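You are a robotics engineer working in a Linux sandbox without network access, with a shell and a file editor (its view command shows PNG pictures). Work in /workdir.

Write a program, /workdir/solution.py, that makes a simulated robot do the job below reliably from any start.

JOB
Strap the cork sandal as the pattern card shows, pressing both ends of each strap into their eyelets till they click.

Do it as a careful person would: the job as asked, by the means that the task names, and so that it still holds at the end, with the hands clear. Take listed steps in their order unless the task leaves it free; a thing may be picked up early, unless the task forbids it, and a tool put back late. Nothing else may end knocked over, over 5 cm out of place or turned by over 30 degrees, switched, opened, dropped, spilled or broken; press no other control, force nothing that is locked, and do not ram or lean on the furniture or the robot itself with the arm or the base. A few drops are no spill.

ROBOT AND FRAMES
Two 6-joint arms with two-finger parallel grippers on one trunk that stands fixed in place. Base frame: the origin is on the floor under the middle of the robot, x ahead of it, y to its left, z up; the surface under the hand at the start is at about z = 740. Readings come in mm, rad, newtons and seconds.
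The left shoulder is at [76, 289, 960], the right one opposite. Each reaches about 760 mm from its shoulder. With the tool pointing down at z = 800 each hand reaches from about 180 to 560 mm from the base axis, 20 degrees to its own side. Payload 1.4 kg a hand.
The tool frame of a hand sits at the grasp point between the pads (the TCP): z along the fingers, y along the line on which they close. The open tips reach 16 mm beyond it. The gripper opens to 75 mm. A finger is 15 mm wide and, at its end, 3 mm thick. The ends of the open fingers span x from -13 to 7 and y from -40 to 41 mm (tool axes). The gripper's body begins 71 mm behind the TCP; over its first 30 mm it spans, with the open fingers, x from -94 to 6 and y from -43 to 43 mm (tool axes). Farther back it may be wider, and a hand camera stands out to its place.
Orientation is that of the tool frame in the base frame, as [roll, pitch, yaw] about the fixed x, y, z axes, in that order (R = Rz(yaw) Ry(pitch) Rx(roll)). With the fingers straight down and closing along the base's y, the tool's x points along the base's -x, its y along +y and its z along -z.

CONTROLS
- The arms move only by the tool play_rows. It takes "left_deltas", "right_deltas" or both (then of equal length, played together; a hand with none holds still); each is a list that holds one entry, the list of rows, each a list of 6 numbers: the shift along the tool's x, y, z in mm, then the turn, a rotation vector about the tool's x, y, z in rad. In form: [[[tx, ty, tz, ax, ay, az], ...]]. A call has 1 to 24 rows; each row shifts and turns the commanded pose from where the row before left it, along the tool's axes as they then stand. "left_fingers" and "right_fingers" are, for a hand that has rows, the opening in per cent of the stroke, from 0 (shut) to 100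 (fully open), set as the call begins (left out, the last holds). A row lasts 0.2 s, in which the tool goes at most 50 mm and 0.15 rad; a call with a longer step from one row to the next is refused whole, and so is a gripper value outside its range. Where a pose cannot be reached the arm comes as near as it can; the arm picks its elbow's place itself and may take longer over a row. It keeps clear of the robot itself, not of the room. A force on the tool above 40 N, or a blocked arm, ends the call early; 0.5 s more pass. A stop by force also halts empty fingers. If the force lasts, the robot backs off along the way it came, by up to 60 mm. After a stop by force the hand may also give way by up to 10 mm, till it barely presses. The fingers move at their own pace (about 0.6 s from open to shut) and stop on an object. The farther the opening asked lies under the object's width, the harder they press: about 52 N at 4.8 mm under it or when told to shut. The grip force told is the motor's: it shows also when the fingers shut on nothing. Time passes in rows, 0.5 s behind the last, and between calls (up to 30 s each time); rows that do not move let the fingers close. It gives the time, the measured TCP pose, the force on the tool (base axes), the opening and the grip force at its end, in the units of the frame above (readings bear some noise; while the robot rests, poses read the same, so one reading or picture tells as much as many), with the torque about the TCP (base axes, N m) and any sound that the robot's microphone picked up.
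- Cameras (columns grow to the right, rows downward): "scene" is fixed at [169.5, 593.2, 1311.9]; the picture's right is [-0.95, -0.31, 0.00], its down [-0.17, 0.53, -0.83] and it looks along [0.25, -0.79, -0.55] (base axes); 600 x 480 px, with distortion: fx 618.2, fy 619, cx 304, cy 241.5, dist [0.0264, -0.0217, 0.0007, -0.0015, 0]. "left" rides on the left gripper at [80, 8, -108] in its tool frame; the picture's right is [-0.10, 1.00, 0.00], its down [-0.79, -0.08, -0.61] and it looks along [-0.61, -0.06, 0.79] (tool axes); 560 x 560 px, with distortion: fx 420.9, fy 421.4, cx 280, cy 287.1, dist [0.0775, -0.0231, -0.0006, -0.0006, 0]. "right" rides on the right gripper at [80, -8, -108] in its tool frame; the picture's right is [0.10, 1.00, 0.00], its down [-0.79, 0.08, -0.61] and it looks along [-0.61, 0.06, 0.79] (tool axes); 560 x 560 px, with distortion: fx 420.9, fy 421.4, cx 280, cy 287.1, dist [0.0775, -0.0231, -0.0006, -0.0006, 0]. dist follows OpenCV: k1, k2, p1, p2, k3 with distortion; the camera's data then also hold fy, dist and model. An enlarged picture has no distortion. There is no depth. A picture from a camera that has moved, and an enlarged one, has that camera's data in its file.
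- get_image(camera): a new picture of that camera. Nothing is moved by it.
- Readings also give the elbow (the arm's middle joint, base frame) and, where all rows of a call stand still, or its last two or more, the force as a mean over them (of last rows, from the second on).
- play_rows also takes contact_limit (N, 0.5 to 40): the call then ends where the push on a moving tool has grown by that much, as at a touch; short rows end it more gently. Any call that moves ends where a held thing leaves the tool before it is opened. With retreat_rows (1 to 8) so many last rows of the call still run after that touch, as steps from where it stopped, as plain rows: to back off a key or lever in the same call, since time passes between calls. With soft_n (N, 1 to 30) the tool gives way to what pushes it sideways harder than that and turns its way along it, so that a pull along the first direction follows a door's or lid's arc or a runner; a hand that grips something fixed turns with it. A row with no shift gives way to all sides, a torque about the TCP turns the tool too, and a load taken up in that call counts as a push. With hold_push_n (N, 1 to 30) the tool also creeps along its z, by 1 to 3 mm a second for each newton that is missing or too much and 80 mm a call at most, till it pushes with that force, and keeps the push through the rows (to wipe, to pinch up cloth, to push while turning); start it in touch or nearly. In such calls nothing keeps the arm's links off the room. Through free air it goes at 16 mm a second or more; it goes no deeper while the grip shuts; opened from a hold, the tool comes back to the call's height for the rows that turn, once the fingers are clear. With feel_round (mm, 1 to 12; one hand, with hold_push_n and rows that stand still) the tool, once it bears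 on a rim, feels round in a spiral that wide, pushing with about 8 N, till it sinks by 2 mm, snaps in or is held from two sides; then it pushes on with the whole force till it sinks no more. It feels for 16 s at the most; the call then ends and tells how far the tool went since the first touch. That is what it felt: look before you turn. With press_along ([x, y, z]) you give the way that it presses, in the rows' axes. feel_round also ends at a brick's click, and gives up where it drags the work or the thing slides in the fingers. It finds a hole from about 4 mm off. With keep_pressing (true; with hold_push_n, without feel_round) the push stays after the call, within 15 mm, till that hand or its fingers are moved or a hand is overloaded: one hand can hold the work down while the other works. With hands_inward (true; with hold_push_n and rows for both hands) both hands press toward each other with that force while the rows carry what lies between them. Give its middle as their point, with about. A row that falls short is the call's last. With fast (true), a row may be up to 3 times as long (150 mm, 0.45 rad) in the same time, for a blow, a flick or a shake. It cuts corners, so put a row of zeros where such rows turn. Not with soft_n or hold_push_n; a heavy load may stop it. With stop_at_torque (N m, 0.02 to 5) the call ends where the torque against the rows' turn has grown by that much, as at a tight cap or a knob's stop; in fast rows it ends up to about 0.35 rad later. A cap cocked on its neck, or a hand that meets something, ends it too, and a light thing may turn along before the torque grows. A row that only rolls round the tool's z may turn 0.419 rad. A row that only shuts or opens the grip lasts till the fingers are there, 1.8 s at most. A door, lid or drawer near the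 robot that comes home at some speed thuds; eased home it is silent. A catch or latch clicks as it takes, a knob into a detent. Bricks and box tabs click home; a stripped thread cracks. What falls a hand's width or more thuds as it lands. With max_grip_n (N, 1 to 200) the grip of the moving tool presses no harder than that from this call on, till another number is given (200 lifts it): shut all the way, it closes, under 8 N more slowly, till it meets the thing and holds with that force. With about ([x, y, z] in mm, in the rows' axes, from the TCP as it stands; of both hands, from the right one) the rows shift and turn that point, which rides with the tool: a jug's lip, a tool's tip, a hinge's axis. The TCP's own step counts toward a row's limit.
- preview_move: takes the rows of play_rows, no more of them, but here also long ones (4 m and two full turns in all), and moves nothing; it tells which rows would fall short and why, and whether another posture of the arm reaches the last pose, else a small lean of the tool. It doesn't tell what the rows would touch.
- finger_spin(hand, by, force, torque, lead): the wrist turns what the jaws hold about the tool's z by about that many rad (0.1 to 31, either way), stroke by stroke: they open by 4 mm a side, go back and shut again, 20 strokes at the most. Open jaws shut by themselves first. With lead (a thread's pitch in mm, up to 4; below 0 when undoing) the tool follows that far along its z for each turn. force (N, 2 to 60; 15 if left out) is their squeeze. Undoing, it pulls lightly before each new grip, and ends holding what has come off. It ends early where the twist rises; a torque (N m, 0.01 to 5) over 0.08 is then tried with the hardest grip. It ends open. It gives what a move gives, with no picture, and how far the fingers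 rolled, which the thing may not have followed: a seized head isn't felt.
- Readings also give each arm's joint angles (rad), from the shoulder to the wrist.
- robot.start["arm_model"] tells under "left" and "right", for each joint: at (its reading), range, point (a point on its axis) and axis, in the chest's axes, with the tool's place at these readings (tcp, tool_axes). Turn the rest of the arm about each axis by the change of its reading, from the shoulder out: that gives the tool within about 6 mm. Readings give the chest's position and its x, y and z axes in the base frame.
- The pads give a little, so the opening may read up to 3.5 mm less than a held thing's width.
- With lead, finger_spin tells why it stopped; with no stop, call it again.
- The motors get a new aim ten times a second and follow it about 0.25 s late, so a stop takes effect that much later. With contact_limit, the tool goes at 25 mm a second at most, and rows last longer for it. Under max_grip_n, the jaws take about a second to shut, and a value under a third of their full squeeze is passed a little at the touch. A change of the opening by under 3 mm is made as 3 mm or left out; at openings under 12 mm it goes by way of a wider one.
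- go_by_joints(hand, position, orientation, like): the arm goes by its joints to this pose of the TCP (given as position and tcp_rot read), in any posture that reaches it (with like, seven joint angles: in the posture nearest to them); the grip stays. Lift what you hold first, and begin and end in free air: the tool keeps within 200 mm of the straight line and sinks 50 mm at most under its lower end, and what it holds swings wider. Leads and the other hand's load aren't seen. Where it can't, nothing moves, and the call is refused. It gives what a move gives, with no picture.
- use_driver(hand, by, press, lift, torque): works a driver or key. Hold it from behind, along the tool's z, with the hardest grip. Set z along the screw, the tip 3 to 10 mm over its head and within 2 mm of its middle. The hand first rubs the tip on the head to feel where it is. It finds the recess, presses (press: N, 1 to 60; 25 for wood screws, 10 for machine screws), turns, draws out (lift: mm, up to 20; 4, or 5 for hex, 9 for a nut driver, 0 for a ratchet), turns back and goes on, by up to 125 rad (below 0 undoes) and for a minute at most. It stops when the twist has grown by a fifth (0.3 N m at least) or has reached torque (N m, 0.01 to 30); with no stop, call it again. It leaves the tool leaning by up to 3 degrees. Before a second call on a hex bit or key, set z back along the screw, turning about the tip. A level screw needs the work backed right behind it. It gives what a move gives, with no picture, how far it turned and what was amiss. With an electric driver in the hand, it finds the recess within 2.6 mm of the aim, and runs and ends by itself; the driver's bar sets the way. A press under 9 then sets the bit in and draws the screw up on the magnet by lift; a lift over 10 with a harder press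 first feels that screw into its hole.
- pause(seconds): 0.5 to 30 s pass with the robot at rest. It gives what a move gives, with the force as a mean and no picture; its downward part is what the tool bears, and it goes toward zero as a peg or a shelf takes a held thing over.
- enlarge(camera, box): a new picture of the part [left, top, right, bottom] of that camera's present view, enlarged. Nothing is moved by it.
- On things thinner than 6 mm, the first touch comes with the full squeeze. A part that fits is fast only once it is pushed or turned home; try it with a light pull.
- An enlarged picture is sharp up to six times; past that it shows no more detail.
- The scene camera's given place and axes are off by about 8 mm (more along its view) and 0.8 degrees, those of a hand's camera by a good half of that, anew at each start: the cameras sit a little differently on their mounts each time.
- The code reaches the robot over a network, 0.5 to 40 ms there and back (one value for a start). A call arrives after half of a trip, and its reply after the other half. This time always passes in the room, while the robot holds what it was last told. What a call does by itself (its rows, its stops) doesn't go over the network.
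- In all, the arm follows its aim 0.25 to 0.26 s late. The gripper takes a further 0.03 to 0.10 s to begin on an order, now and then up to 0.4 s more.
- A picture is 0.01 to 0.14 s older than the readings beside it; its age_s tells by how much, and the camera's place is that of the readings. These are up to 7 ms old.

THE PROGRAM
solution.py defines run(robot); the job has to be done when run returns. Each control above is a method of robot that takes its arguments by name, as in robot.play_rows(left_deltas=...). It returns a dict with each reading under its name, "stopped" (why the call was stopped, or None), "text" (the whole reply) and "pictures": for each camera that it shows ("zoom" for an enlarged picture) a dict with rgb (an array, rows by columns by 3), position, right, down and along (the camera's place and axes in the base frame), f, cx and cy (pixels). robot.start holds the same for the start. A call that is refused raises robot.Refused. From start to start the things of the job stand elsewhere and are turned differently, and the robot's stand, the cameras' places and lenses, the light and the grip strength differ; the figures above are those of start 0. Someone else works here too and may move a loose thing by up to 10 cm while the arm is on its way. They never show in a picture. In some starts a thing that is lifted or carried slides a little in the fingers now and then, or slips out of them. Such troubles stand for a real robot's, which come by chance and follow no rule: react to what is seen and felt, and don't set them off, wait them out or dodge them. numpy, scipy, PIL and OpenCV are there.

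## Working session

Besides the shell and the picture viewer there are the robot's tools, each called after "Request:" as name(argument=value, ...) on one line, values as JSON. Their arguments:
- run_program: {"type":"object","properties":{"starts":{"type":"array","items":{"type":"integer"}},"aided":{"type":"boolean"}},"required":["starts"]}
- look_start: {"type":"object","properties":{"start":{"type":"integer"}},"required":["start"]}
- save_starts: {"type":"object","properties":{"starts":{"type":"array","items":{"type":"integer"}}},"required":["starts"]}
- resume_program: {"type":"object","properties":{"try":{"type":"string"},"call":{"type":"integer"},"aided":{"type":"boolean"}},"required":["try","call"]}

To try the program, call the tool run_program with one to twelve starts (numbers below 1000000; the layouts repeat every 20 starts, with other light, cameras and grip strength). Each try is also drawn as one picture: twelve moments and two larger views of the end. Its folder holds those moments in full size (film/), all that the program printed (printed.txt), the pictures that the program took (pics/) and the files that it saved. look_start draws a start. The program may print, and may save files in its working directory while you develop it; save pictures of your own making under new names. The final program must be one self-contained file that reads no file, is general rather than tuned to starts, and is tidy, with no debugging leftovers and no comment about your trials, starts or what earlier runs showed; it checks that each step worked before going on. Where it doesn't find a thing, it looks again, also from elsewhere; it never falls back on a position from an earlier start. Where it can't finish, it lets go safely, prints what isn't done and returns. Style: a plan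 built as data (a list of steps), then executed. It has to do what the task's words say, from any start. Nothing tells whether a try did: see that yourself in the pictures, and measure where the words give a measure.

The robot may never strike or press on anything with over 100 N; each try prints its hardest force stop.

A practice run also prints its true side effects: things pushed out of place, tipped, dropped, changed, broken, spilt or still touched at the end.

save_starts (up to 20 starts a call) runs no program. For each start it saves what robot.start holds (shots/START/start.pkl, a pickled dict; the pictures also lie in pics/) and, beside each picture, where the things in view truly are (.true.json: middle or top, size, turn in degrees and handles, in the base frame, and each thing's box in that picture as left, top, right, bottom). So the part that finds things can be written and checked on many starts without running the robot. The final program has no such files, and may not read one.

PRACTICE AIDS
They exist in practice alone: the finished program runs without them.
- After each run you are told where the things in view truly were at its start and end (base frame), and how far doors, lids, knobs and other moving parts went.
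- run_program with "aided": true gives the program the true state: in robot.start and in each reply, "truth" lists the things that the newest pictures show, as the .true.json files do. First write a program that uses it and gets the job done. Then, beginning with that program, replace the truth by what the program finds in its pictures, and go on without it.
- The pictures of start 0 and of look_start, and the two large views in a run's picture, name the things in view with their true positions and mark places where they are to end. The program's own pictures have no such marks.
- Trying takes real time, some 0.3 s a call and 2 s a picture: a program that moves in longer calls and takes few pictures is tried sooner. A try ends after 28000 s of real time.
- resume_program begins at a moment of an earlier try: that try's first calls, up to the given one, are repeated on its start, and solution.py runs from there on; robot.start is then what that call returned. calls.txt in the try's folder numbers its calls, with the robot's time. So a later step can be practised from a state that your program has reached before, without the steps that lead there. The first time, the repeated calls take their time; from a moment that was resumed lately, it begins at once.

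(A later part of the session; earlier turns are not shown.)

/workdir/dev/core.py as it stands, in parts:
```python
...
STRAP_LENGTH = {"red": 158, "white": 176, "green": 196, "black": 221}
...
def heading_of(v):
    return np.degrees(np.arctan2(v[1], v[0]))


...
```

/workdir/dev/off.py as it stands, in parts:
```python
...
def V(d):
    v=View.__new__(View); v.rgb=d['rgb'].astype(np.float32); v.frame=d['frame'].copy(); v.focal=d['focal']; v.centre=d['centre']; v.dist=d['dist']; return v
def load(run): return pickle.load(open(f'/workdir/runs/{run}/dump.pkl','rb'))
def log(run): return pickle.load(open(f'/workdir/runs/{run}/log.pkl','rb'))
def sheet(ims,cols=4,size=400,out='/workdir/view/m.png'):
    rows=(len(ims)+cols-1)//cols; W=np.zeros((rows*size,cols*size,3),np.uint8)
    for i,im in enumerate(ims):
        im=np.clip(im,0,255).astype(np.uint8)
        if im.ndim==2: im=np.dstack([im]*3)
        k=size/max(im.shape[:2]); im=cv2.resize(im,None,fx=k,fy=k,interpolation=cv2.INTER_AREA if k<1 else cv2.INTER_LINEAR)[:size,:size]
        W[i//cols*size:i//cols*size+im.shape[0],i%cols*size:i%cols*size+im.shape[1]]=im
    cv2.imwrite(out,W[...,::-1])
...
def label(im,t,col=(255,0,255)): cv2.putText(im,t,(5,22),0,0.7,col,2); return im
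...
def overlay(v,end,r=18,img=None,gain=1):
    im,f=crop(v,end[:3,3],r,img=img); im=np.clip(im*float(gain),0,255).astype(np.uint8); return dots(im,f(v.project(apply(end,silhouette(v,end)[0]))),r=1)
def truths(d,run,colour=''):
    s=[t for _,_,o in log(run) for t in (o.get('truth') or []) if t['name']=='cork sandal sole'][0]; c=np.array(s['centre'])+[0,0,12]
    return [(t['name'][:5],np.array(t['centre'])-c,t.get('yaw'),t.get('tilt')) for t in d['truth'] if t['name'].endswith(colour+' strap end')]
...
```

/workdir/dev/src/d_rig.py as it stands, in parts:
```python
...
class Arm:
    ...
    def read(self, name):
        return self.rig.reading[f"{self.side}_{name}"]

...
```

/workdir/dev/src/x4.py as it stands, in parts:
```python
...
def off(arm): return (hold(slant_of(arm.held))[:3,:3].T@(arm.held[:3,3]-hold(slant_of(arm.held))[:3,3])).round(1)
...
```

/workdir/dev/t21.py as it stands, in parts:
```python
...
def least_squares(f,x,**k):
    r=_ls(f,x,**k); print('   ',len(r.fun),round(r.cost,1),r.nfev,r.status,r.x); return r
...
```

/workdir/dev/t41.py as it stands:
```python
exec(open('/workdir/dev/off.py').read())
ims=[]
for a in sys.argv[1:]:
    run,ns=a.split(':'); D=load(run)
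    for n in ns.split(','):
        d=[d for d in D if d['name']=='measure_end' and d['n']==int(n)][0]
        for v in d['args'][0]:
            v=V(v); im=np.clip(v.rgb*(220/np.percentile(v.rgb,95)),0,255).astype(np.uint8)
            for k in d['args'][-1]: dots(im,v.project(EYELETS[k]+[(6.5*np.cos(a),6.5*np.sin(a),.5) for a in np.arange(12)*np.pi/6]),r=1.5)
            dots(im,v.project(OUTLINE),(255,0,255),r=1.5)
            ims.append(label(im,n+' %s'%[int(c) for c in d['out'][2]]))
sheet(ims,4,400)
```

```bash
cd /workdir; for s in 41 43 44 46 47 52; do echo == $s; grep -B1 -E "^Could|\[[0-9]+\] " runs/032_start$s/printed.txt | grep -v '^--' | cut -c1-130 | awk '/^Could|^ +\[/{print n, $0} {n=$1}' | cut -c1-150 | head -14; done
```

```text
== 41
551 Could not take the black strap's other end: the fingers missed the barrel
578 Could not take the black strap's other end: the fingers missed the barrel
605 Could not take the black strap's other end: the fingers missed the barrel
746 Could not press the black strap's other end in: the end gave way in the fingers
== 43
367 Could not take the white strap's other end: no end of the strap is within reach
741 Could not press the black strap's first end in: the end gave way in the fingers
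765 Could not press the black strap's first end in: the end gave way in the fingers
786 Could not press the black strap's first end in: the end gave way in the fingers
806 Could not press the black strap's first end in: the end gave way in the fingers
883 Could not press the black strap's other end in: the end gave way in the fingers
== 44
533 Could not take the black strap's other end: the fingers missed the barrel
682 Could not press the black strap's other end in: the end gave way in the fingers
== 46
506 Could not take the black strap's other end: the fingers missed the barrel
536 Could not take the black strap's other end: the fingers missed the barrel
556 Could not take the black strap's other end: no end of the strap is within reach
576 Could not take the black strap's other end: no end of the strap is within reach
596 Could not take the black strap's other end: no end of the strap is within reach
== 47
427 Could not take the green strap's other end: no end of the strap is within reach
599 Could not take the black strap's other end: the fingers missed the barrel
746 Could not press the black strap's first end in: it did not snap into eyelet 4L
827 Could not press the black strap's first end in: it did not snap into eyelet 4L
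951 Could not press the black strap's first end in: the end gave way in the fingers
975 Could not press the black strap's first end in: the end gave way in the fingers
1115 Could not press the black strap's first end in: the end gave way in the fingers
== 52
498 Could not take the black strap's other end: the fingers missed the barrel
```

```bash
cd /workdir; cat > dev/t46.py <<'E'
exec(open('/workdir/dev/off.py').read())
ims=[]
for a in sys.argv[1:]:
    run,lo,hi=a.split(':')
    for d in load(run):
        if d['name']=='refit' and int(lo)<=d['n']<=int(hi):
            e=d['out'][0]; T=min(truths(d,run),key=lambda t:np.linalg.norm(t[1]-e[:3,3])) if truths(d,run) else None
            print(run,d['n'],len(d['args'][0]),e[:3,3].round(1),'axis h%.0f dip%.0f'%(heading_of(e[:3,2]),np.degrees(np.arcsin(-e[2,2]))),'len %.0f'%d['out'][1],'truth',T and (T[0],T[1].round(0),T[3]))
            if len(d['args'][0])==1: ims.append(label(overlay(V(d['args'][0][0]),e,28),str(d['n'])))
sheet(ims,5,320)
E
python3 dev/t46.py 032_start41:530:632 032_start46:485:540 032_start52:480:525
```

```text
032_start41 540 2 [-60.  -60.7  66.1] axis h-103 dip81 len 49 truth ('black', array([-64., -64.,  67.]), 9)
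032_start41 540 2 [-35.7 -52.5  56.2] axis h-146 dip-4 len 9 truth ('black', array([-64., -64.,  67.]), 9)
032_start41 540 2 [-85.2 -85.6  82. ] axis h-162 dip-30 len 10 truth ('black', array([-64., -64.,  67.]), 9)
032_start41 540 2 [-52.4 -75.5  65. ] axis h-157 dip-39 len 14 truth ('black', array([-64., -64.,  67.]), 9)
032_start41 544 1 [-63.9 -62.   65.8] axis h-111 dip80 len 50 truth ('black', array([-64., -64.,  66.]), 9)
032_start41 547 1 [-64.4 -61.3  66.4] axis h-111 dip81 len 52 truth ('black', array([-64., -64.,  66.]), 9)
032_start41 568 2 [-52.2 -47.8  55.9] axis h-109 dip83 len 48 truth ('black', array([-58., -54.,  59.]), 7)
032_start41 568 2 [-75.7 -76.8  59.6] axis h-122 dip-9 len 15 truth ('black', array([-58., -54.,  59.]), 7)
032_start41 568 2 [-84.  -90.3  81.1] axis h49 dip32 len 15 truth ('black', array([-58., -54.,  59.]), 7)
032_start41 568 2 [-55.5 -77.6  65.7] axis h-144 dip-23 len 13 truth ('black', array([-58., -54.,  59.]), 7)
032_start41 572 1 [-56.5 -51.3  58.3] axis h-111 dip81 len 56 truth ('black', array([-58., -54.,  59.]), 7)
032_start41 574 1 [-57.6 -50.8  58.5] axis h-111 dip80 len 54 truth ('black', array([-58., -54.,  59.]), 7)
032_start41 595 2 [-49.8 -43.5  50.8] axis h-104 dip84 len 52 truth ('black', array([-57., -51.,  55.]), 7)
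032_start41 595 2 [-80.4 -84.8  65.9] axis h-130 dip-15 len 12 truth ('black', array([-57., -51.,  55.]), 7)
032_start41 595 2 [-80.1 -83.3  73.3] axis h56 dip35 len 16 truth ('black', array([-57., -51.,  55.]), 7)
032_start41 595 2 [-52.2 -74.8  63.9] axis h-137 dip-27 len 17 truth ('black', array([-57., -51.,  55.]), 7)
032_start41 599 1 [-55.  -47.8  53.8] axis h-113 dip80 len 55 truth ('black', array([-57., -51.,  55.]), 7)
032_start41 602 1 [-56.6 -47.9  54.4] axis h-113 dip81 len 53 truth ('black', array([-57., -51.,  55.]), 7)
032_start41 622 2 [-52.5 -43.3  50.3] axis h-112 dip81 len 41 truth ('black', array([-55., -46.,  52.]), 6)
032_start41 622 2 [-81.6 -85.3  68.3] axis h-129 dip-34 len 11 truth ('black', array([-55., -46.,  52.]), 6)
032_start41 622 2 [-79.4 -88.7  75.1] axis h5 dip27 len 15 truth ('black', array([-55., -46.,  52.]), 6)
032_start41 622 2 [-56.2 -78.1  66.5] axis h-141 dip-27 len 15 truth ('black', array([-55., -46.,  52.]), 6)
032_start41 626 1 [-54.3 -45.2  51.8] axis h-103 dip84 len 48 truth ('black', array([-55., -46.,  52.]), 6)
032_start41 629 1 [-53.8 -44.1  52. ] axis h-102 dip84 len 55 truth ('black', array([-55., -46.,  52.]), 6)
032_start46 496 2 [-70.4 -49.5  65.7] axis h-112 dip84 len 52 truth ('black', array([-73., -51.,  66.]), 7)
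032_start46 496 2 [-74.7 -55.9  72.2] axis h-123 dip6 len 28 truth ('black', array([-73., -51.,  66.]), 7)
032_start46 500 1 [-72.3 -48.9  64.7] axis h-118 dip82 len 55 truth ('black', array([-73., -51.,  66.]), 7)
032_start46 502 1 [-72.4 -48.8  64. ] axis h-122 dip81 len 55 truth ('black', array([-73., -50.,  64.]), 8)
032_start46 525 2 [-63.2 -56.1  52.1] axis h-170 dip-27 len 13 truth ('black', array([-61., -39.,  55.]), 6)
032_start46 525 2 [-57.5 -37.8  53.1] axis h-113 dip84 len 59 truth ('black', array([-61., -39.,  55.]), 6)
032_start46 529 1 [-60.8 -36.4  52.1] axis h-124 dip76 len 47 truth ('black', array([-62., -39.,  54.]), 5)
032_start46 532 1 [-49.6 -15.   42.5] axis h-125 dip75 len 42 truth ('black', array([-46., -13.,  42.]), 2)
032_start52 487 2 [-150.   -13.5   67.7] axis h-135 dip82 len 53 truth ('black', array([-151.,  -16.,   67.]), 8)
032_start52 491 1 [-150.5  -15.6   67.9] axis h-135 dip82 len 57 truth ('black', array([-151.,  -16.,   67.]), 8)
032_start52 494 1 [-150.4  -15.6   67.3] axis h-132 dip82 len 57 truth ('black', array([-149.,  -17.,   67.]), 8)
032_start52 515 2 [-138.7   -4.9   55.4] axis h-130 dip85 len 56 truth ('black', array([-141.,   -8.,   56.]), 6)
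032_start52 519 1 [-141.    -8.4   56.6] axis h-132 dip85 len 62 truth ('black', array([-141.,   -9.,   56.]), 6)
032_start52 522 1 [-142.    -7.3   56.9] axis h-131 dip85 len 57 truth ('black', array([-141.,   -9.,   56.]), 6)
```

View /workdir/view/m.png

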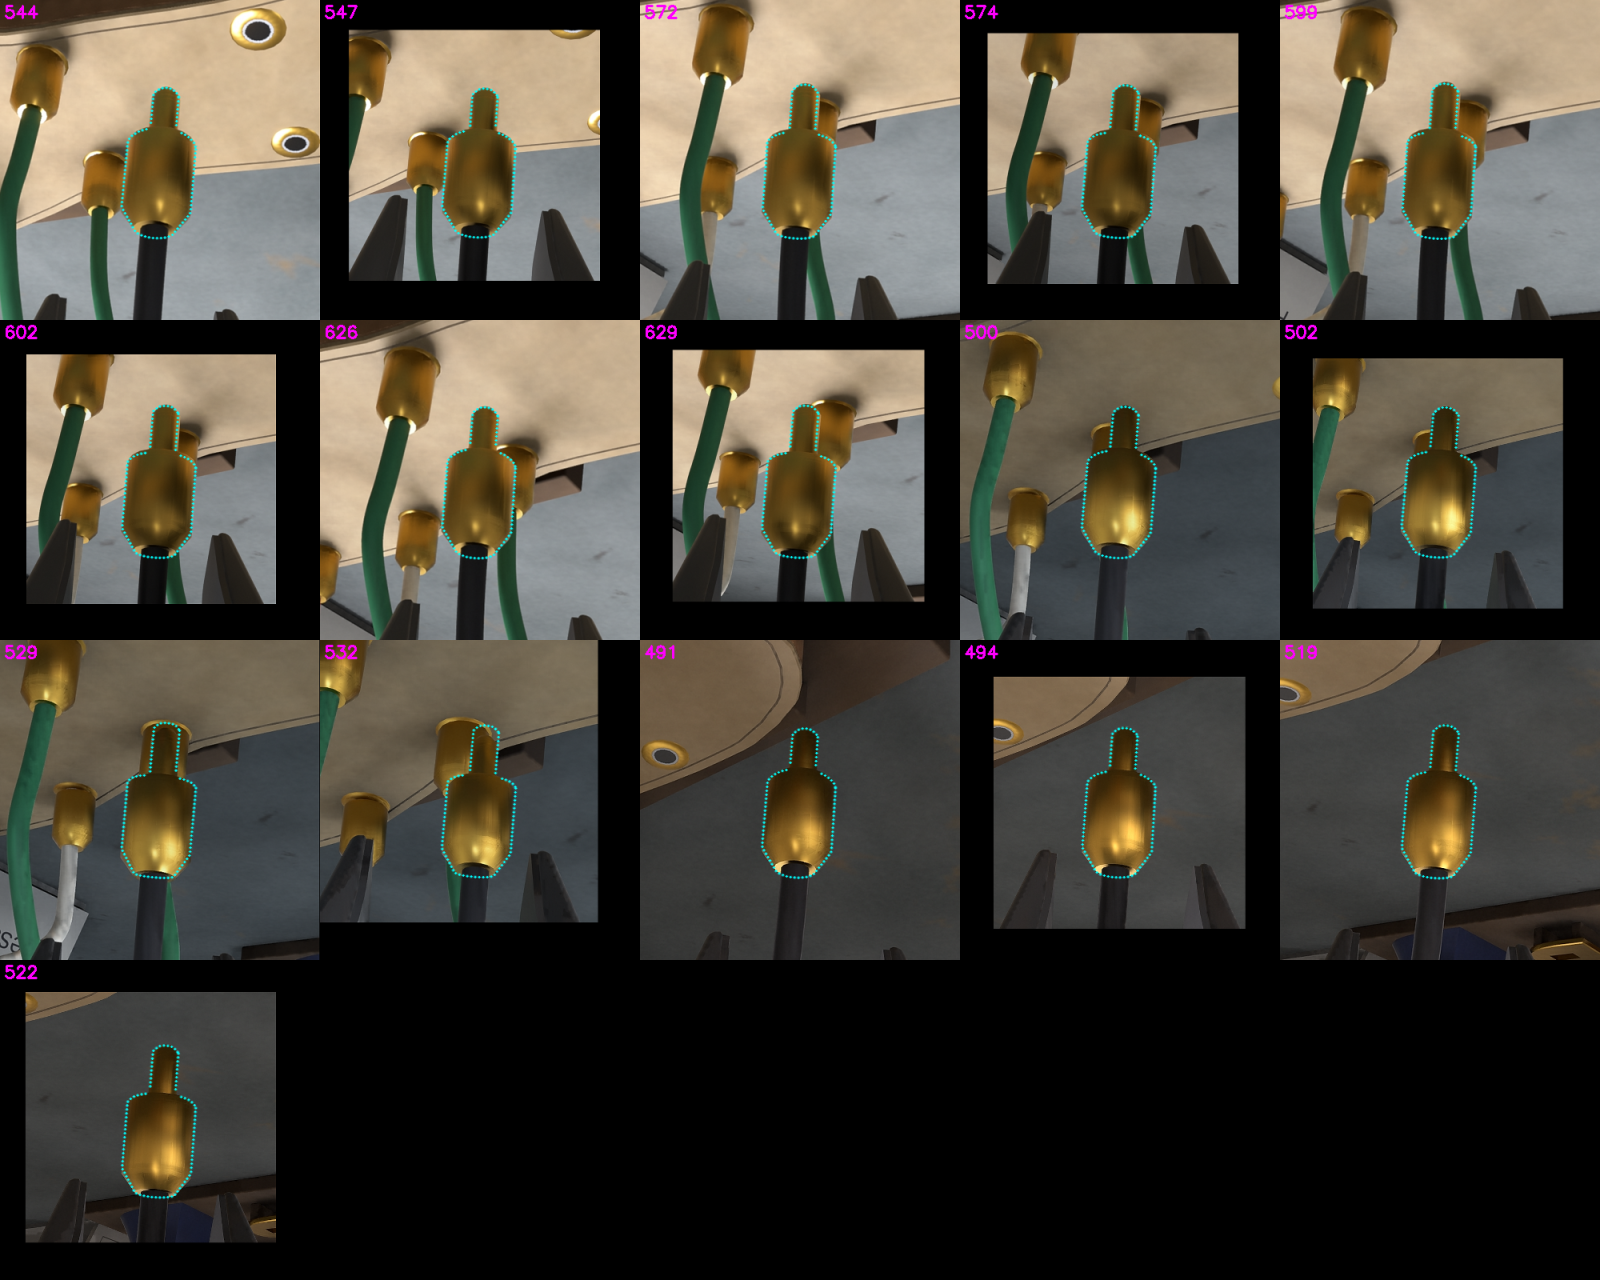

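```bash
cd /workdir; cat > dev/t47.py <<'E'
exec(open('/workdir/dev/off.py').read())
from scipy.optimize import minimize
def shape(L,lean,w,m,n=24):
    l=(L-26)/n
    def pts(th):
        d=np.c_[np.sin(th),np.cos(th)]; a=np.radians(lean); p0=13*np.array([np.sin(a),np.cos(a)])
        P=np.vstack([p0,p0+np.cumsum(l*d,0)]); return P,P[-1]+13*d[-1]
    def E(th):
        P,c=pts(th); k=np.diff(np.r_[np.radians(lean),th]); k[0]*=2**.5
        return .5*np.sum(k**2)/l+w*1e-6*l*np.sum((P[1:,1]+P[:-1,1])/2)+m*1e-4*c[1]
    th=minimize(E,np.radians(lean)+np.linspace(.1,2.6-np.radians(lean),n),method='L-BFGS-B',options=dict(gtol=1e-10,ftol=1e-14,maxfun=90000)).x
    P,c=pts(th); return P,c,np.degrees(th[-1])-90
obs={'red':(97,-30,57),'white':(96,-56,68),'green':(96,-77,75),'black':(96,-103,82)}
def res(x): return np.concatenate([np.r_[shape(STRAP_LENGTH[k],0,*np.abs(x),n=12)[1:][0],shape(STRAP_LENGTH[k],0,*np.abs(x),n=12)[2]]-v for k,v in obs.items()])
f=least_squares(res,[1,3],diff_step=1e-2); print(f.x,f.fun.round())
for k in ('white','green','black'):
  for lean in (0,20,40,60,90):
    P,c,dip=shape(STRAP_LENGTH[k],lean,*np.abs(f.x)); out=[]
    ax=np.array([np.cos(np.radians(dip)),-np.sin(np.radians(dip))]); side=np.array([ax[1],-ax[0]])
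    Q=P-(c-8*ax); up=-Q@ax; ahead=Q@side
    for s in (40,46,52):
        a=np.radians(s); x=3.3-up*np.sin(a)-ahead*np.cos(a); z=12.3-up*np.cos(a)+ahead*np.sin(a)
        out.append(int(np.maximum(-94-x,z+71).min()-2.5))
    print(k,lean,c.round(),round(dip),'gap to body',out)
E
python3 dev/t47.py
```

```text
[1.14 3.45] [ 1.  2.  5.  2.  4.  3.  0.  1.  3. -2. -2.  1.]
white 0 [ 98. -52.] 71 gap to body [26, 34, 42]
white 20 [100. -70.] 75 gap to body [21, 30, 39]
white 40 [ 99. -90.] 77 gap to body [17, 26, 36]
white 60 [  95. -109.] 80 gap to body [12, 22, 32]
white 90 [  81. -135.] 83 gap to body [3, 14, 25]
green 0 [ 96. -76.] 78 gap to body [15, 24, 34]
green 20 [ 98. -94.] 80 gap to body [10, 20, 31]
green 40 [  97. -112.] 82 gap to body [5, 16, 27]
green 60 [  93. -130.] 83 gap to body [1, 11, 23]
green 90 [  79. -156.] 85 gap to body [-3, 6, 16]
black 0 [  94. -105.] 83 gap to body [1, 11, 22]
black 20 [  96. -122.] 84 gap to body [-2, 8, 19]
black 40 [  95. -139.] 85 gap to body [-4, 5, 16]
black 60 [  91. -157.] 86 gap to body [-6, 3, 13]
black 90 [  77. -182.] 87 gap to body [-9, 0, 10]
```

```bash
cd /workdir; cat > dev/t48.py <<'E'
exec(open('/workdir/dev/off.py').read())
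ims=[]
for a in sys.argv[1:]:
    run,lo,hi=a.split(':'); L=log(run)
    for d in load(run):
        if d['name']=='find_ends' and int(lo)<=d['n']<=int(hi):
            print(run,d['n'],'places',np.array(d['args'][1]).round().tolist(),'found',[(e[:3,3].round().tolist(),round(np.degrees(np.arcsin(-e[2,2])))) for e in d['out']],'truth',[(t[0],t[1].round().tolist(),t[3]) for t in truths(d,run) if t[1][2]>8])
            for v in d['args'][0]: ims.append(label(V(v).rgb.astype(np.uint8),str(d['n'])))
    print([ (i,o['text'][:150]) for i,(n,k,o) in enumerate(L) if int(lo)<=i<=int(hi) and n=='preview_move' and 'fall short' in o['text']][-3:])
sheet(ims,4,400)
E
python3 dev/t48.py 032_start43:335:380 032_start47:410:440 032_start46:540:560; grep -n "white\|green strap" runs/032_start43/printed.txt runs/032_start47/printed.txt | cut -c1-160
```

```text
032_start43 341 places [[32.0, -31.0, 3.0], [74.0, 34.0, 4.0], [88.0, 98.0, -27.0], [96.0, 203.0, -26.0]] found [([90.0, 99.0, -26.0], 0), ([99.0, 207.0, -26.0], 0)] truth []
032_start43 366 places [[-86.0, 81.0, 71.0]] found [] truth [('white', [-116.0, 41.0, 79.0], 21), ('white', [-92.0, -49.0, 135.0], 1)]
[]
032_start47 426 places [[-71.0, 26.0, 66.0], [-76.0, 42.0, 73.0], [-31.0, 64.0, 56.0]] found [] truth [('green', [-71.0, 31.0, 68.0], 14), ('green', [-28.0, -48.0, 152.0], 1)]
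[]
032_start46 555 places [[-69.0, -59.0, 57.0], [-44.0, -59.0, 57.0]] found [] truth [('black', [-43.0, -12.0, 40.0], 1), ('black', [-33.0, 21.0, 180.0], 1)]
[]
runs/032_start43/printed.txt:16:353 pick up the white strap [('right', 10.6, [-0.3, 0.0, 0.6])] t 350.5 57
runs/032_start43/printed.txt:17:367 take the white strap's other end [('right', 10.6, [-0.3, 0.0, 0.6])] t 370.1 62
runs/032_start43/printed.txt:18:Could not take the white strap's other end: no end of the strap is within reach
runs/032_start43/printed.txt:19:397 take the white strap's other end [('left', 10.6, [1.5, 0.0, -0.4]), ('right', 10.6, [-0.3, 0.0, 0.6])] t 410.4 68
runs/032_start43/printed.txt:24:453 press the white strap's first end in [('left', 10.6, [1.5, 0.0, -0.4])] t 479.6 71
runs/032_start43/printed.txt:28:487 press the white strap's other end in [] t 519.6 72
runs/032_start43/printed.txt:29:502 pick up the green strap [('right', 10.6, [0.9, 0.0, -0.5])] t 539.8 75
runs/032_start43/printed.txt:30:525 take the green strap's other end [('left', 10.6, [-1.0, 0.0, 1.1]), ('right', 10.6, [0.9, 0.0, -0.5])] t 570.3 83
runs/032_start43/printed.txt:36:585 press the green strap's first end in [('left', 10.6, [-1.0, 0.0, 1.1])] t 641.3 86
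runs/032_start43/printed.txt:40:620 press the green strap's other end in [] t 683.5 88
runs/032_start47/printed.txt:17:260 pick up the white strap [('left', 10.6, [0.4, 0.0, -0.1])] t 269.0 32
runs/032_start47/printed.txt:18:284 take the white strap's other end [('left', 10.6, [0.4, 0.0, -0.1]), ('right', 10.4, [0.3, 0.0, -0.1])] t 298.9 38
runs/032_start47/printed.txt:25:350 press the white strap's first end in [('right', 10.6, [0.3, 0.0, -0.1])] t 376.0 41
runs/032_start47/printed.txt:31:395 press the white strap's other end in [] t 423.0 44
runs/032_start47/printed.txt:32:411 pick up the green strap [('right', 10.6, [1.4, 0.0, -0.3])] t 441.6 45
runs/032_start47/printed.txt:33:427 take the green strap's other end [('right', 10.6, [1.4, 0.0, -0.3])] t 467.7 55
runs/032_start47/printed.txt:34:Could not take the green strap's other end: no end of the strap is within reach
runs/032_start47/printed.txt:35:455 take the green strap's other end [('left', 10.6, [-0.1, 0.0, 0.1]), ('right', 10.6, [1.4, 0.0, -0.3])] t 505.0 64
runs/032_start47/printed.txt:41:516 press the green strap's first end in [('left', 10.6, [-0.1, 0.0, 0.1])] t 579.4 68
runs/032_start47/printed.txt:46:561 press the green strap's other end in [] t 630.1 70
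```

View /workdir/view/m.png

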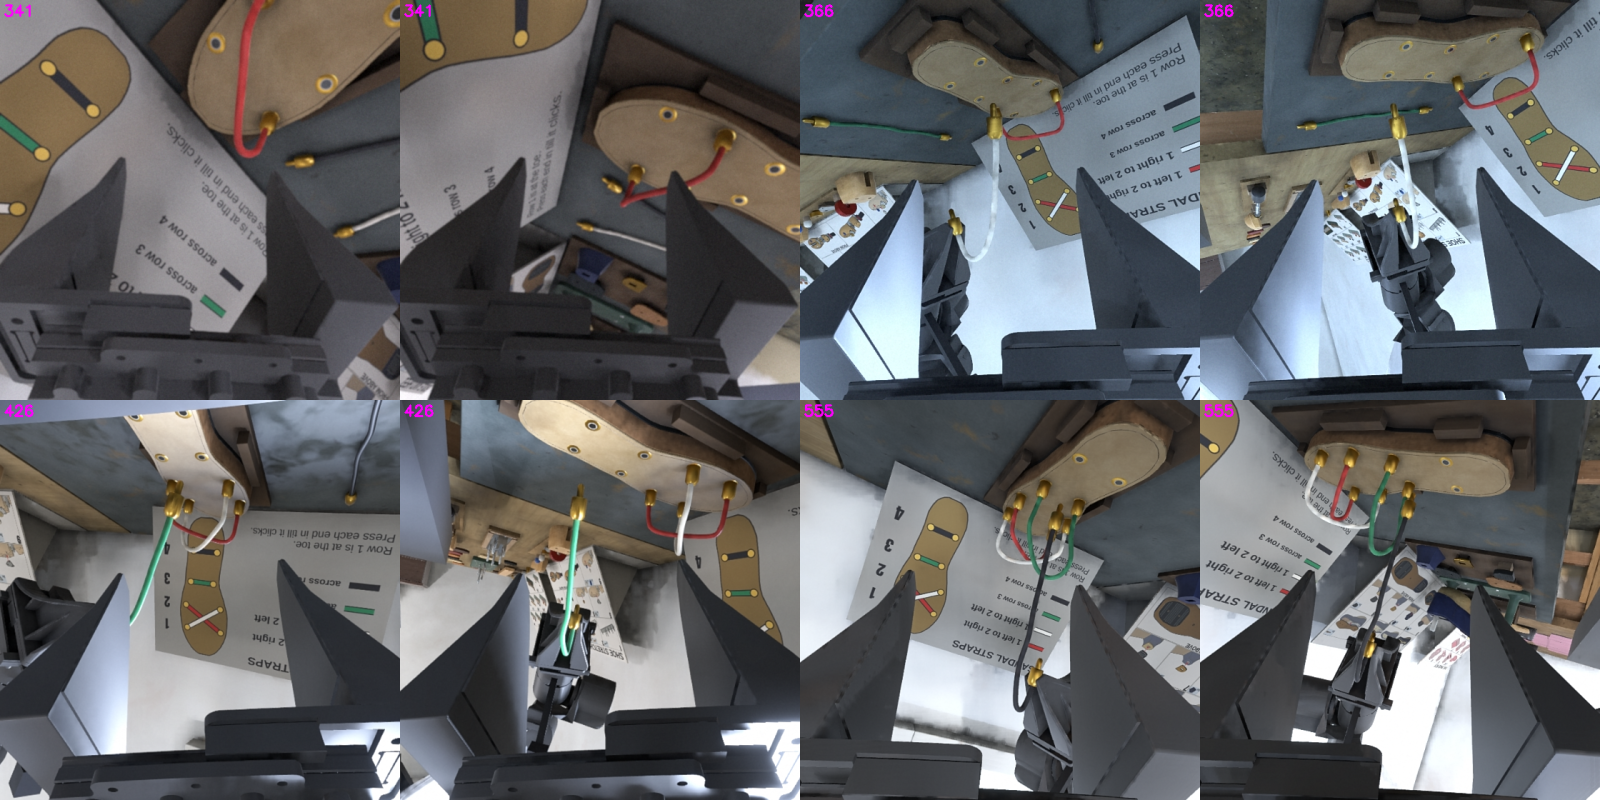

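```bash
cd /workdir; sed -n '47,72p' runs/032_start47/printed.txt | cut -c1-150; cat dev/t34.py; python3 dev/t41.py 032_start43:666,675 032_start47:$(python3 -c "
exec(open('/workdir/dev/off.py').read())
print(','.join([str(d['n']) for d in load('032_start47') if d['name']=='measure_end' and d['n']>600][:4]))") 2>&1 | tail -3
```

```text
577 pick up the black strap [('left', 10.6, [0.4, 0.0, -1.3])] t 650.7 72
599 take the black strap's other end [('left', 10.6, [0.4, 0.0, -1.3])] t 679.0 80
Could not take the black strap's other end: the fingers missed the barrel
627 take the black strap's other end [('left', 10.6, [0.4, 0.0, -1.3]), ('right', 10.6, [1.5, 0.0, 1.0])] t 715.2 88
  633 4L pred [ 5.7 19.3 11.9] tip [ 5.3 20.4 11.3] [-1. -1.] [ 0. 33.] [2 1] ([3.9, 18.1, 12.0], 0)
  636 4L pred [0.2 0.2 2.7] tip [-0.2  2.2  1.6] [-1. -1.] [ 0. 22.] [1 2] ([-0.1, -0.9, 3.0], 1)
  641 4L pred [0.3 0.5 2.9] tip [-0.6  3.5  1.9] [ 2. -0.] [ 0. 29.] [0 2] ([-0.1, -2.9, 4.0], 3)
  646 4L pred [-0.3  0.8  3.6] tip [-0.3 -0.3  3.4] [ 0. -0.] [ 0. 30.] [1 2] ([-0.1, -5.9, 5.0], 2)
  655 press False 8 [ 0.   0.2 -2.1] [-2.2 -0.6 -2.3] depth 2.3
  663 press False 8 [-2.2 -0.6 -2.3] [-1.8 -1.2 -2.2] depth 2.2
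  671 4L pred [0.8 0.6 3.1] tip [0.1 0.3 3.2] [ 0. -0.] [ 0. 31.] [0 2] ([0.9, -5.9, 5.0], 2)
  680 press False 8 [-1.5 -0.  -2.3] [-5.4  0.4 -2. ] depth 2.0
  685 4L pred [0.4 0.8 2.5] tip [1.1 3.  2.2] [0. 0.] [ 0. 26.] [0 2] ([1.9, -4.9, 5.0], 3)
  688 4L pred [-0.1  0.8  2.6] tip [0.1 1.2 2.5] [-0. -0.] [ 0. 27.] [0 2] ([0.9, -6.9, 5.0], 2)
  697 press False 8 [ 0.   0.9 -2.8] [-1.6 -1.  -2.7] depth 2.7
  705 press False 8 [-1.6 -1.  -2.7] [-1.5 -0.9 -2.9] depth 2.9
  713 press False 8 [-1.5 -0.9 -2.9] [-2.7 -1.4 -2.6] depth 2.6
  721 press False 8 [-2.7 -1.4 -2.6] [-2.8 -2.1 -2.8] depth 2.8
  730 press False 9 [-2.8 -2.1 -2.8] [-2.5 -2.  -3.1] depth 3.1
  738 press False 8 [-2.5 -2.  -3.1] [-2.6 -2.6 -3.8] depth 3.8
  746 press False 8 [-2.6 -2.6 -3.8] [-1.7 -2.  -3.4] depth 3.4
746 press the black strap's first end in [('left', 10.6, [-6.8, 2.0, -0.1]), ('right', 10.6, [1.5, 0.0, 1.0])] t 851.1 92
Could not press the black strap's first end in: it did not snap into eyelet 4L
  754 press False 8 [-1.7 -2.  -3.4] [-2.9 -1.5 -4.1] depth 4.1
  763 press False 9 [-2.9 -1.5 -4.1] [-3.8 -1.9 -3.9] depth 3.9
  771 press False 8 [-3.8 -1.9 -3.9] [-4.8 -1.9 -3.9] depth 3.9
exec(open('/workdir/dev/off.py').read())
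run=sys.argv[1]; lo,hi=int(sys.argv[2]),int(sys.argv[3]); h=sys.argv[4]
L=log(run); P=lambda o,h:pose(Rotation.from_euler('xyz',o[h+'_tcp_rot']).as_matrix(),o[h+'_position'])
cmd=P(L[0][2],h); ref=None
for i,(n,k,o) in enumerate(L):
    if n!='play_rows': continue
    for r in k.get(h+'_deltas',[[]])[0]: cmd=cmd@twist(np.array(r))
    if lo<=i<=hi and h+'_deltas' in k:
        T=P(o,h); ref=T if ref is None else ref
        print(i,T[:3,3]-ref[:3,3],np.degrees(rotvec(T[:3,:3]@ref[:3,:3].T)),'cmd',cmd[:3,3]-T[:3,3],np.degrees(rotvec(cmd[:3,:3]@T[:3,:3].T)),'F',np.array(o.get(h+'_mean force',o[h+'_force'])),np.array(o[h+'_torque']),o[h+'_grip_width'],'snap' if 'snap' in o['text'] else '')
```

```bash
cd /workdir && ls dev dev/src runs && wc -l dev/src/* && cat dev/b.sh && cat dev/src/a_head.py
```

```text
dev:
am0.py
b.sh
ba.pkl
ba2.pkl
cal0.py
core.py
e1.py
e2.py
e3.py
e4.py
e5.py
e6.py
e7.py
e8.py
kin.py
lay.pkl
lib0.py
mock.py
mont.py
off.py
p0.py
sol_030.py
src
src_bak1
src_bak2
sub.py
t1.py
t10.py
t11.py
t12.py
t13.py
t14.py
t15.py
t16.py
t17.py
t18.py
t19.py
t2.py
t20.py
t21.py
t22.py
t23.py
t24.py
t25.py
t26.py
t27.py
t28.py
t29.py
t3.py
t30.py
t31.py
t32.py
t33.py
t34.py
t35.py
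t36.py
t37.py
t38.py
t39.py
t4.py
t40.py
t41.py
t42.py
t43.py
t44.py
t45.py
t46.py
t47.py
t48.py
t5.py
t6.py
t7.py
t8.py
t9.py
trk.py
v0.py

dev/src:
a_head.py
b_view.py
c_see.py
d_rig.py
dbg.py
e_cal.py
f_take.py
g_press.py
h_run.py
x1.py
x2.py
x3.py
x4.py

runs:
002_start0
003_start0
004_start0
005_start0
005_start5
006_start0
007_start0
008_start0
009_start0
010_start0
011_start0
012_start0
013_start0
013_start19
013_start2
013_start9
014_start0
015_start2
016_start9
017_start9
018_start0
018_start2
018_start9
019_start0
019_start2
019_start9
020_start21
020_start24
020_start30
021_start0
022_start0
022_start2
022_start9
023_start9
024_start0
024_start2
024_start9
025_start0
025_start2
025_start9
026_start0
026_start2
026_start9
027_start0
027_start2
027_start9
028_start0
028_start2
028_start9
029_start0
029_start2
029_start9
030_start0
030_start2
030_start9
031_start9
032_start41
032_start43
032_start44
032_start46
032_start47
032_start52
  195 dev/src/a_head.py
  134 dev/src/b_view.py
  230 dev/src/c_see.py
  239 dev/src/d_rig.py
   36 dev/src/dbg.py
  214 dev/src/e_cal.py
  248 dev/src/f_take.py
  246 dev/src/g_press.py
   68 dev/src/h_run.py
   17 dev/src/x1.py
   22 dev/src/x2.py
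   20 dev/src/x3.py
   29 dev/src/x4.py
 1698 total
#!/bin/bash
cd /workdir/dev/src; cat [a-h]_*.py > ../core.py; if [ $# -gt 0 ]; then cat ../core.py dbg.py "$@" > ../../solution.py; else cp ../core.py ../../solution.py; fi; python3 -m py_compile ../../solution.py; wc -l ../../solution.py
"""Straps a cork sandal as its pattern card shows.

Each hand first learns from pictures of the sole where its camera and fingertips truly are. Then, strap
by strap, one hand picks an end off the table and turns it pin down, the other takes the end that now
hangs free, and each presses its pin into an eyelet until it snaps.

Lengths are in mm and angles, where not said otherwise, in degrees. Poses are 4 x 4 matrices in the sole's
frame: origin in the middle of its top face, x to the toe, y to the left, z up.
"""
import collections
import itertools

import cv2
import numpy as np
from scipy.interpolate import CubicSpline
from scipy.ndimage import gaussian_filter1d, map_coordinates
from scipy.optimize import least_squares
from scipy.spatial.transform import Rotation

# The pattern card: each strap's colour and eyelets (row 1 is at the toe). A strap is first sought on the side named first.
PATTERN = [("red", "2R", "1L"), ("white", "2L", "1R"), ("green", "3R", "3L"), ("black", "4L", "4R")]
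COLOUR = {name: colour for colour, *names in PATTERN for name in names}
PARTNER = {a: b for _, *names in PATTERN for a, b in (names, names[::-1])}

# The straps: length from end to end, and how far the free end hangs below one that is held pin down.
STRAP_LENGTH = {"red": 158, "white": 176, "green": 196, "black": 221}
STRAP_DROP = {"red": 30, "white": 56, "green": 77, "black": 103}

# The sole: its eyelets, and the y of its two edges at stations that lie closer towards heel and toe.
EYELETS = {name: np.array([x, y, 0.0]) for name, (x, y) in {
    "1L": (73.8, 34.1), "1R": (73.8, -30.8), "2L": (29.5, 31.1), "2R": (29.5, -34.1),
    "3L": (-14.8, 16.0), "3R": (-14.8, -25.7), "4L": (-68.9, 19.9), "4R": (-68.9, -22.1)}.items()}
SOLE_LENGTH = 246.0
SOLE_EDGES = [
    [8.6, 13.1, 20.1, 25.5, 29.2, 31.1, 30.6, 29.1, 27.2, 26.3, 31.4,
     38.4, 43.9, 45.3, 44.8, 42.0, 37.0, 31.1, 24.5, 17.0, 12.8],
    [-9.6, -14.7, -22.0, -27.4, -31.1, -33.0, -32.6, -33.0, -34.9, -36.0, -39.5,
     -43.2, -45.2, -44.0, -41.5, -37.1, -30.7, -23.8, -16.4, -8.9, -3.2]]
RING_TOP = 0.5           # the height of an eyelet's ring
HOLE, LINER, RING = 2.8, 3.7, 6.5    # the radii of its dark hole, its pale liner and its brass
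TABLE = -32.0            # the table's height below the sole's top
TABLE_IN_BASE = 740.0    # and above the floor
JIG = np.array([[[-138, -59, -99], [138, 59, -23]], [[-14, -57, -99], [62, 57, -9]], [[-14, -46, -99], [134, 46, 0]],
                [[-134, -39, -99], [0, 39, 0]]])    # boxes round its board, its side blocks and the sole's two halves

# A strap's brass end, with the origin in its middle and z to the pin's tip: (z, radius) of its two parts.
PIN = [(13, 1.6), (12.3, 2.25), (3, 2.25)]
BARREL = [(3, 5.6), (2.6, 6), (-9, 6), (-13, 3.5)]
PIN_TIP = np.array([0, 0, 13.0])
HOME = 3.0               # the height of an end's middle once it has snapped in

UP = np.array([0.0, 0.0, 1.0])


class Trouble(Exception):
    """A step did not work."""


# ---------------------------------------------------------------------------------------------- geometry

def unit(v):
    return v / np.linalg.norm(v, axis=-1, keepdims=True)


def turn(vector):
    return cv2.Rodrigues(np.array(vector, float))[0]


def rotvec(matrix):
    return Rotation.from_matrix(matrix).as_rotvec()


def pose(rotation=np.eye(3), position=(0, 0, 0)):
    matrix = np.eye(4)
    matrix[:3, :3], matrix[:3, 3] = rotation, position
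    return matrix


def inverse(frame):
    return pose(frame[:3, :3].T, -frame[:3, :3].T @ frame[:3, 3])


def apply(frame, points):
    return np.asarray(points, float) @ frame[:3, :3].T + frame[:3, 3]


def shifted(frame, shift):
    return pose(position=shift) @ frame


def twist(x):
    """The pose for a shift x[:3] and a turn x[3:6] (rad)."""
    return pose(turn(x[3:6]), x[:3])


def difference(a, b):
    """Shift and turn (rad) from pose a to pose b, in a's axes."""
    step = inverse(a) @ b
    return np.r_[step[:3, 3], rotvec(step[:3, :3])]


def angle_about(axis, a, b):
    """The turn (rad) about an axis that brings direction a to direction b."""
    return np.arctan2(axis @ np.cross(a, b), a @ b - (a @ axis) * (b @ axis))


def level(heading):
    return np.array([np.cos(np.radians(heading)), np.sin(np.radians(heading)), 0.0])


def heading_of(v):
    return np.degrees(np.arctan2(v[1], v[0]))


def facing(heading, tilt, roll=0.0):
    """Tool axes with the camera opposite to the heading; a tilt below 0 points the fingers towards it."""
    heading, tilt, roll = np.radians([heading, tilt, roll])
    return turn(heading * UP) @ np.diag([-1.0, 1, -1]) @ turn([0, tilt, 0]) @ turn([roll, 0, 0])


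def pointing(axis, position):
    """A pose whose z is the given direction and whose y is level."""
    axis = unit(axis)
    side = level(heading_of(axis) + 90)
    return pose(np.c_[np.cross(side, axis), side, axis], position)


def degrees_between(a, b):
    return np.degrees(np.arccos(np.clip(unit(a) @ unit(b), -1, 1)))


def placing(rotation, tool_point, target):
    """The tool pose with these axes that brings a point of the tool to the target."""
    return pose(rotation, target - rotation @ np.asarray(tool_point, float))


class Chain:
    """Kinematics of an arm as its motors read it: a turntable, three pitch joints, a yaw and a roll joint."""

    def __init__(self, start, side):
        model = start["arm_model"][side]
        chest = pose(np.array(start["chest axes"], float).T, start["chest position"])
        used = [i for i, (low, high) in enumerate(model["range"]) if high > low]
        self.rest = np.array(model["at"])[used]
        self.limits = np.array(model["range"])[used]
        self.points = apply(chest, np.array(model["point"])[used])
        self.axes = unit(np.array(model["axis"])[used] @ chest[:3, :3].T)
        self.tool = chest @ pose(Rotation.from_matrix(np.array(model["tool_axes"]).T).as_matrix(), model["tcp"])
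        self.wrist = self.points[5] + self.axes[5] * ((self.points[4] - self.points[5]) @ self.axes[5])

    def forward(self, q):
        """The tool's pose in the base frame, and a point on and the direction of each joint's axis."""
        frame, points, axes = np.eye(4), [], []
        for point, axis, angle in zip(self.points, self.axes, q - self.rest):
            points.append(apply(frame, point))
            axes.append(frame[:3, :3] @ axis)
            rotation = turn(axis * angle)
            frame = frame @ pose(rotation, point - rotation @ point)
        return frame @ self.tool, np.array(points), np.array(axes)

    def jacobian(self, q):
        """Tool shift (m) and turn (rad) for each joint's turn (rad)."""
        tool, points, axes = self.forward(q)
        return np.vstack([np.cross(axes, tool[:3, 3] - points).T / 1000, axes.T])

    def solve(self, target):
        """The joint angles for a tool pose, or None if the arm is too short for it."""
        (foot, shoulder, elbow, forearm, _, _), (upright, pitch, _, _, yaw, roll) = self.points, self.axes
        motion = target @ inverse(self.tool)
        wrist = apply(motion, self.wrist)
        swing = angle_about(upright, self.wrist - foot, wrist - foot)
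        back = turn(-swing * upright)
        wrist, rotation = foot + back @ (wrist - foot), back @ motion[:3, :3]
        aim = rotation @ roll
        sense = np.sign(np.cross(yaw, roll) @ pitch)
        veer = sense * (np.arcsin(np.clip(aim @ pitch, -1, 1)) - np.arcsin(roll @ pitch))
        dip = angle_about(pitch, turn(veer * yaw) @ roll, aim)
        spin = rotvec((turn(dip * pitch) @ turn(veer * yaw)).T @ rotation) @ roll
        span = wrist - turn(dip * pitch) @ (self.wrist - forearm) - shoulder
        upper, lower = elbow - shoulder, forearm - elbow
        cosine = (span @ span - upper @ upper - lower @ lower) / (2 * np.linalg.norm(upper) * np.linalg.norm(lower))
        if abs(cosine) > 1:
            return None
        bend = np.arccos(cosine) - angle_about(pitch, upper, lower)
        lift = angle_about(pitch, upper + turn(bend * pitch) @ lower, span)
        q = self.rest + [swing, lift, bend, dip - lift - bend, veer, spin]
        middle = self.limits.mean(axis=1)
        return (q - middle + np.pi) % (2 * np.pi) - np.pi + middle

    def margin(self, q):
        """How far (rad) a posture keeps from the joint limits and from a stretched elbow."""
        if q is None:
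            return -1.0
        stretched = self.rest[2] - angle_about(self.axes[1], *np.diff(self.points[1:4], axis=0))
        return min((q - self.limits[:, 0]).min(), (self.limits[:, 1] - q).min(), (q[2] - stretched) / 3)
```

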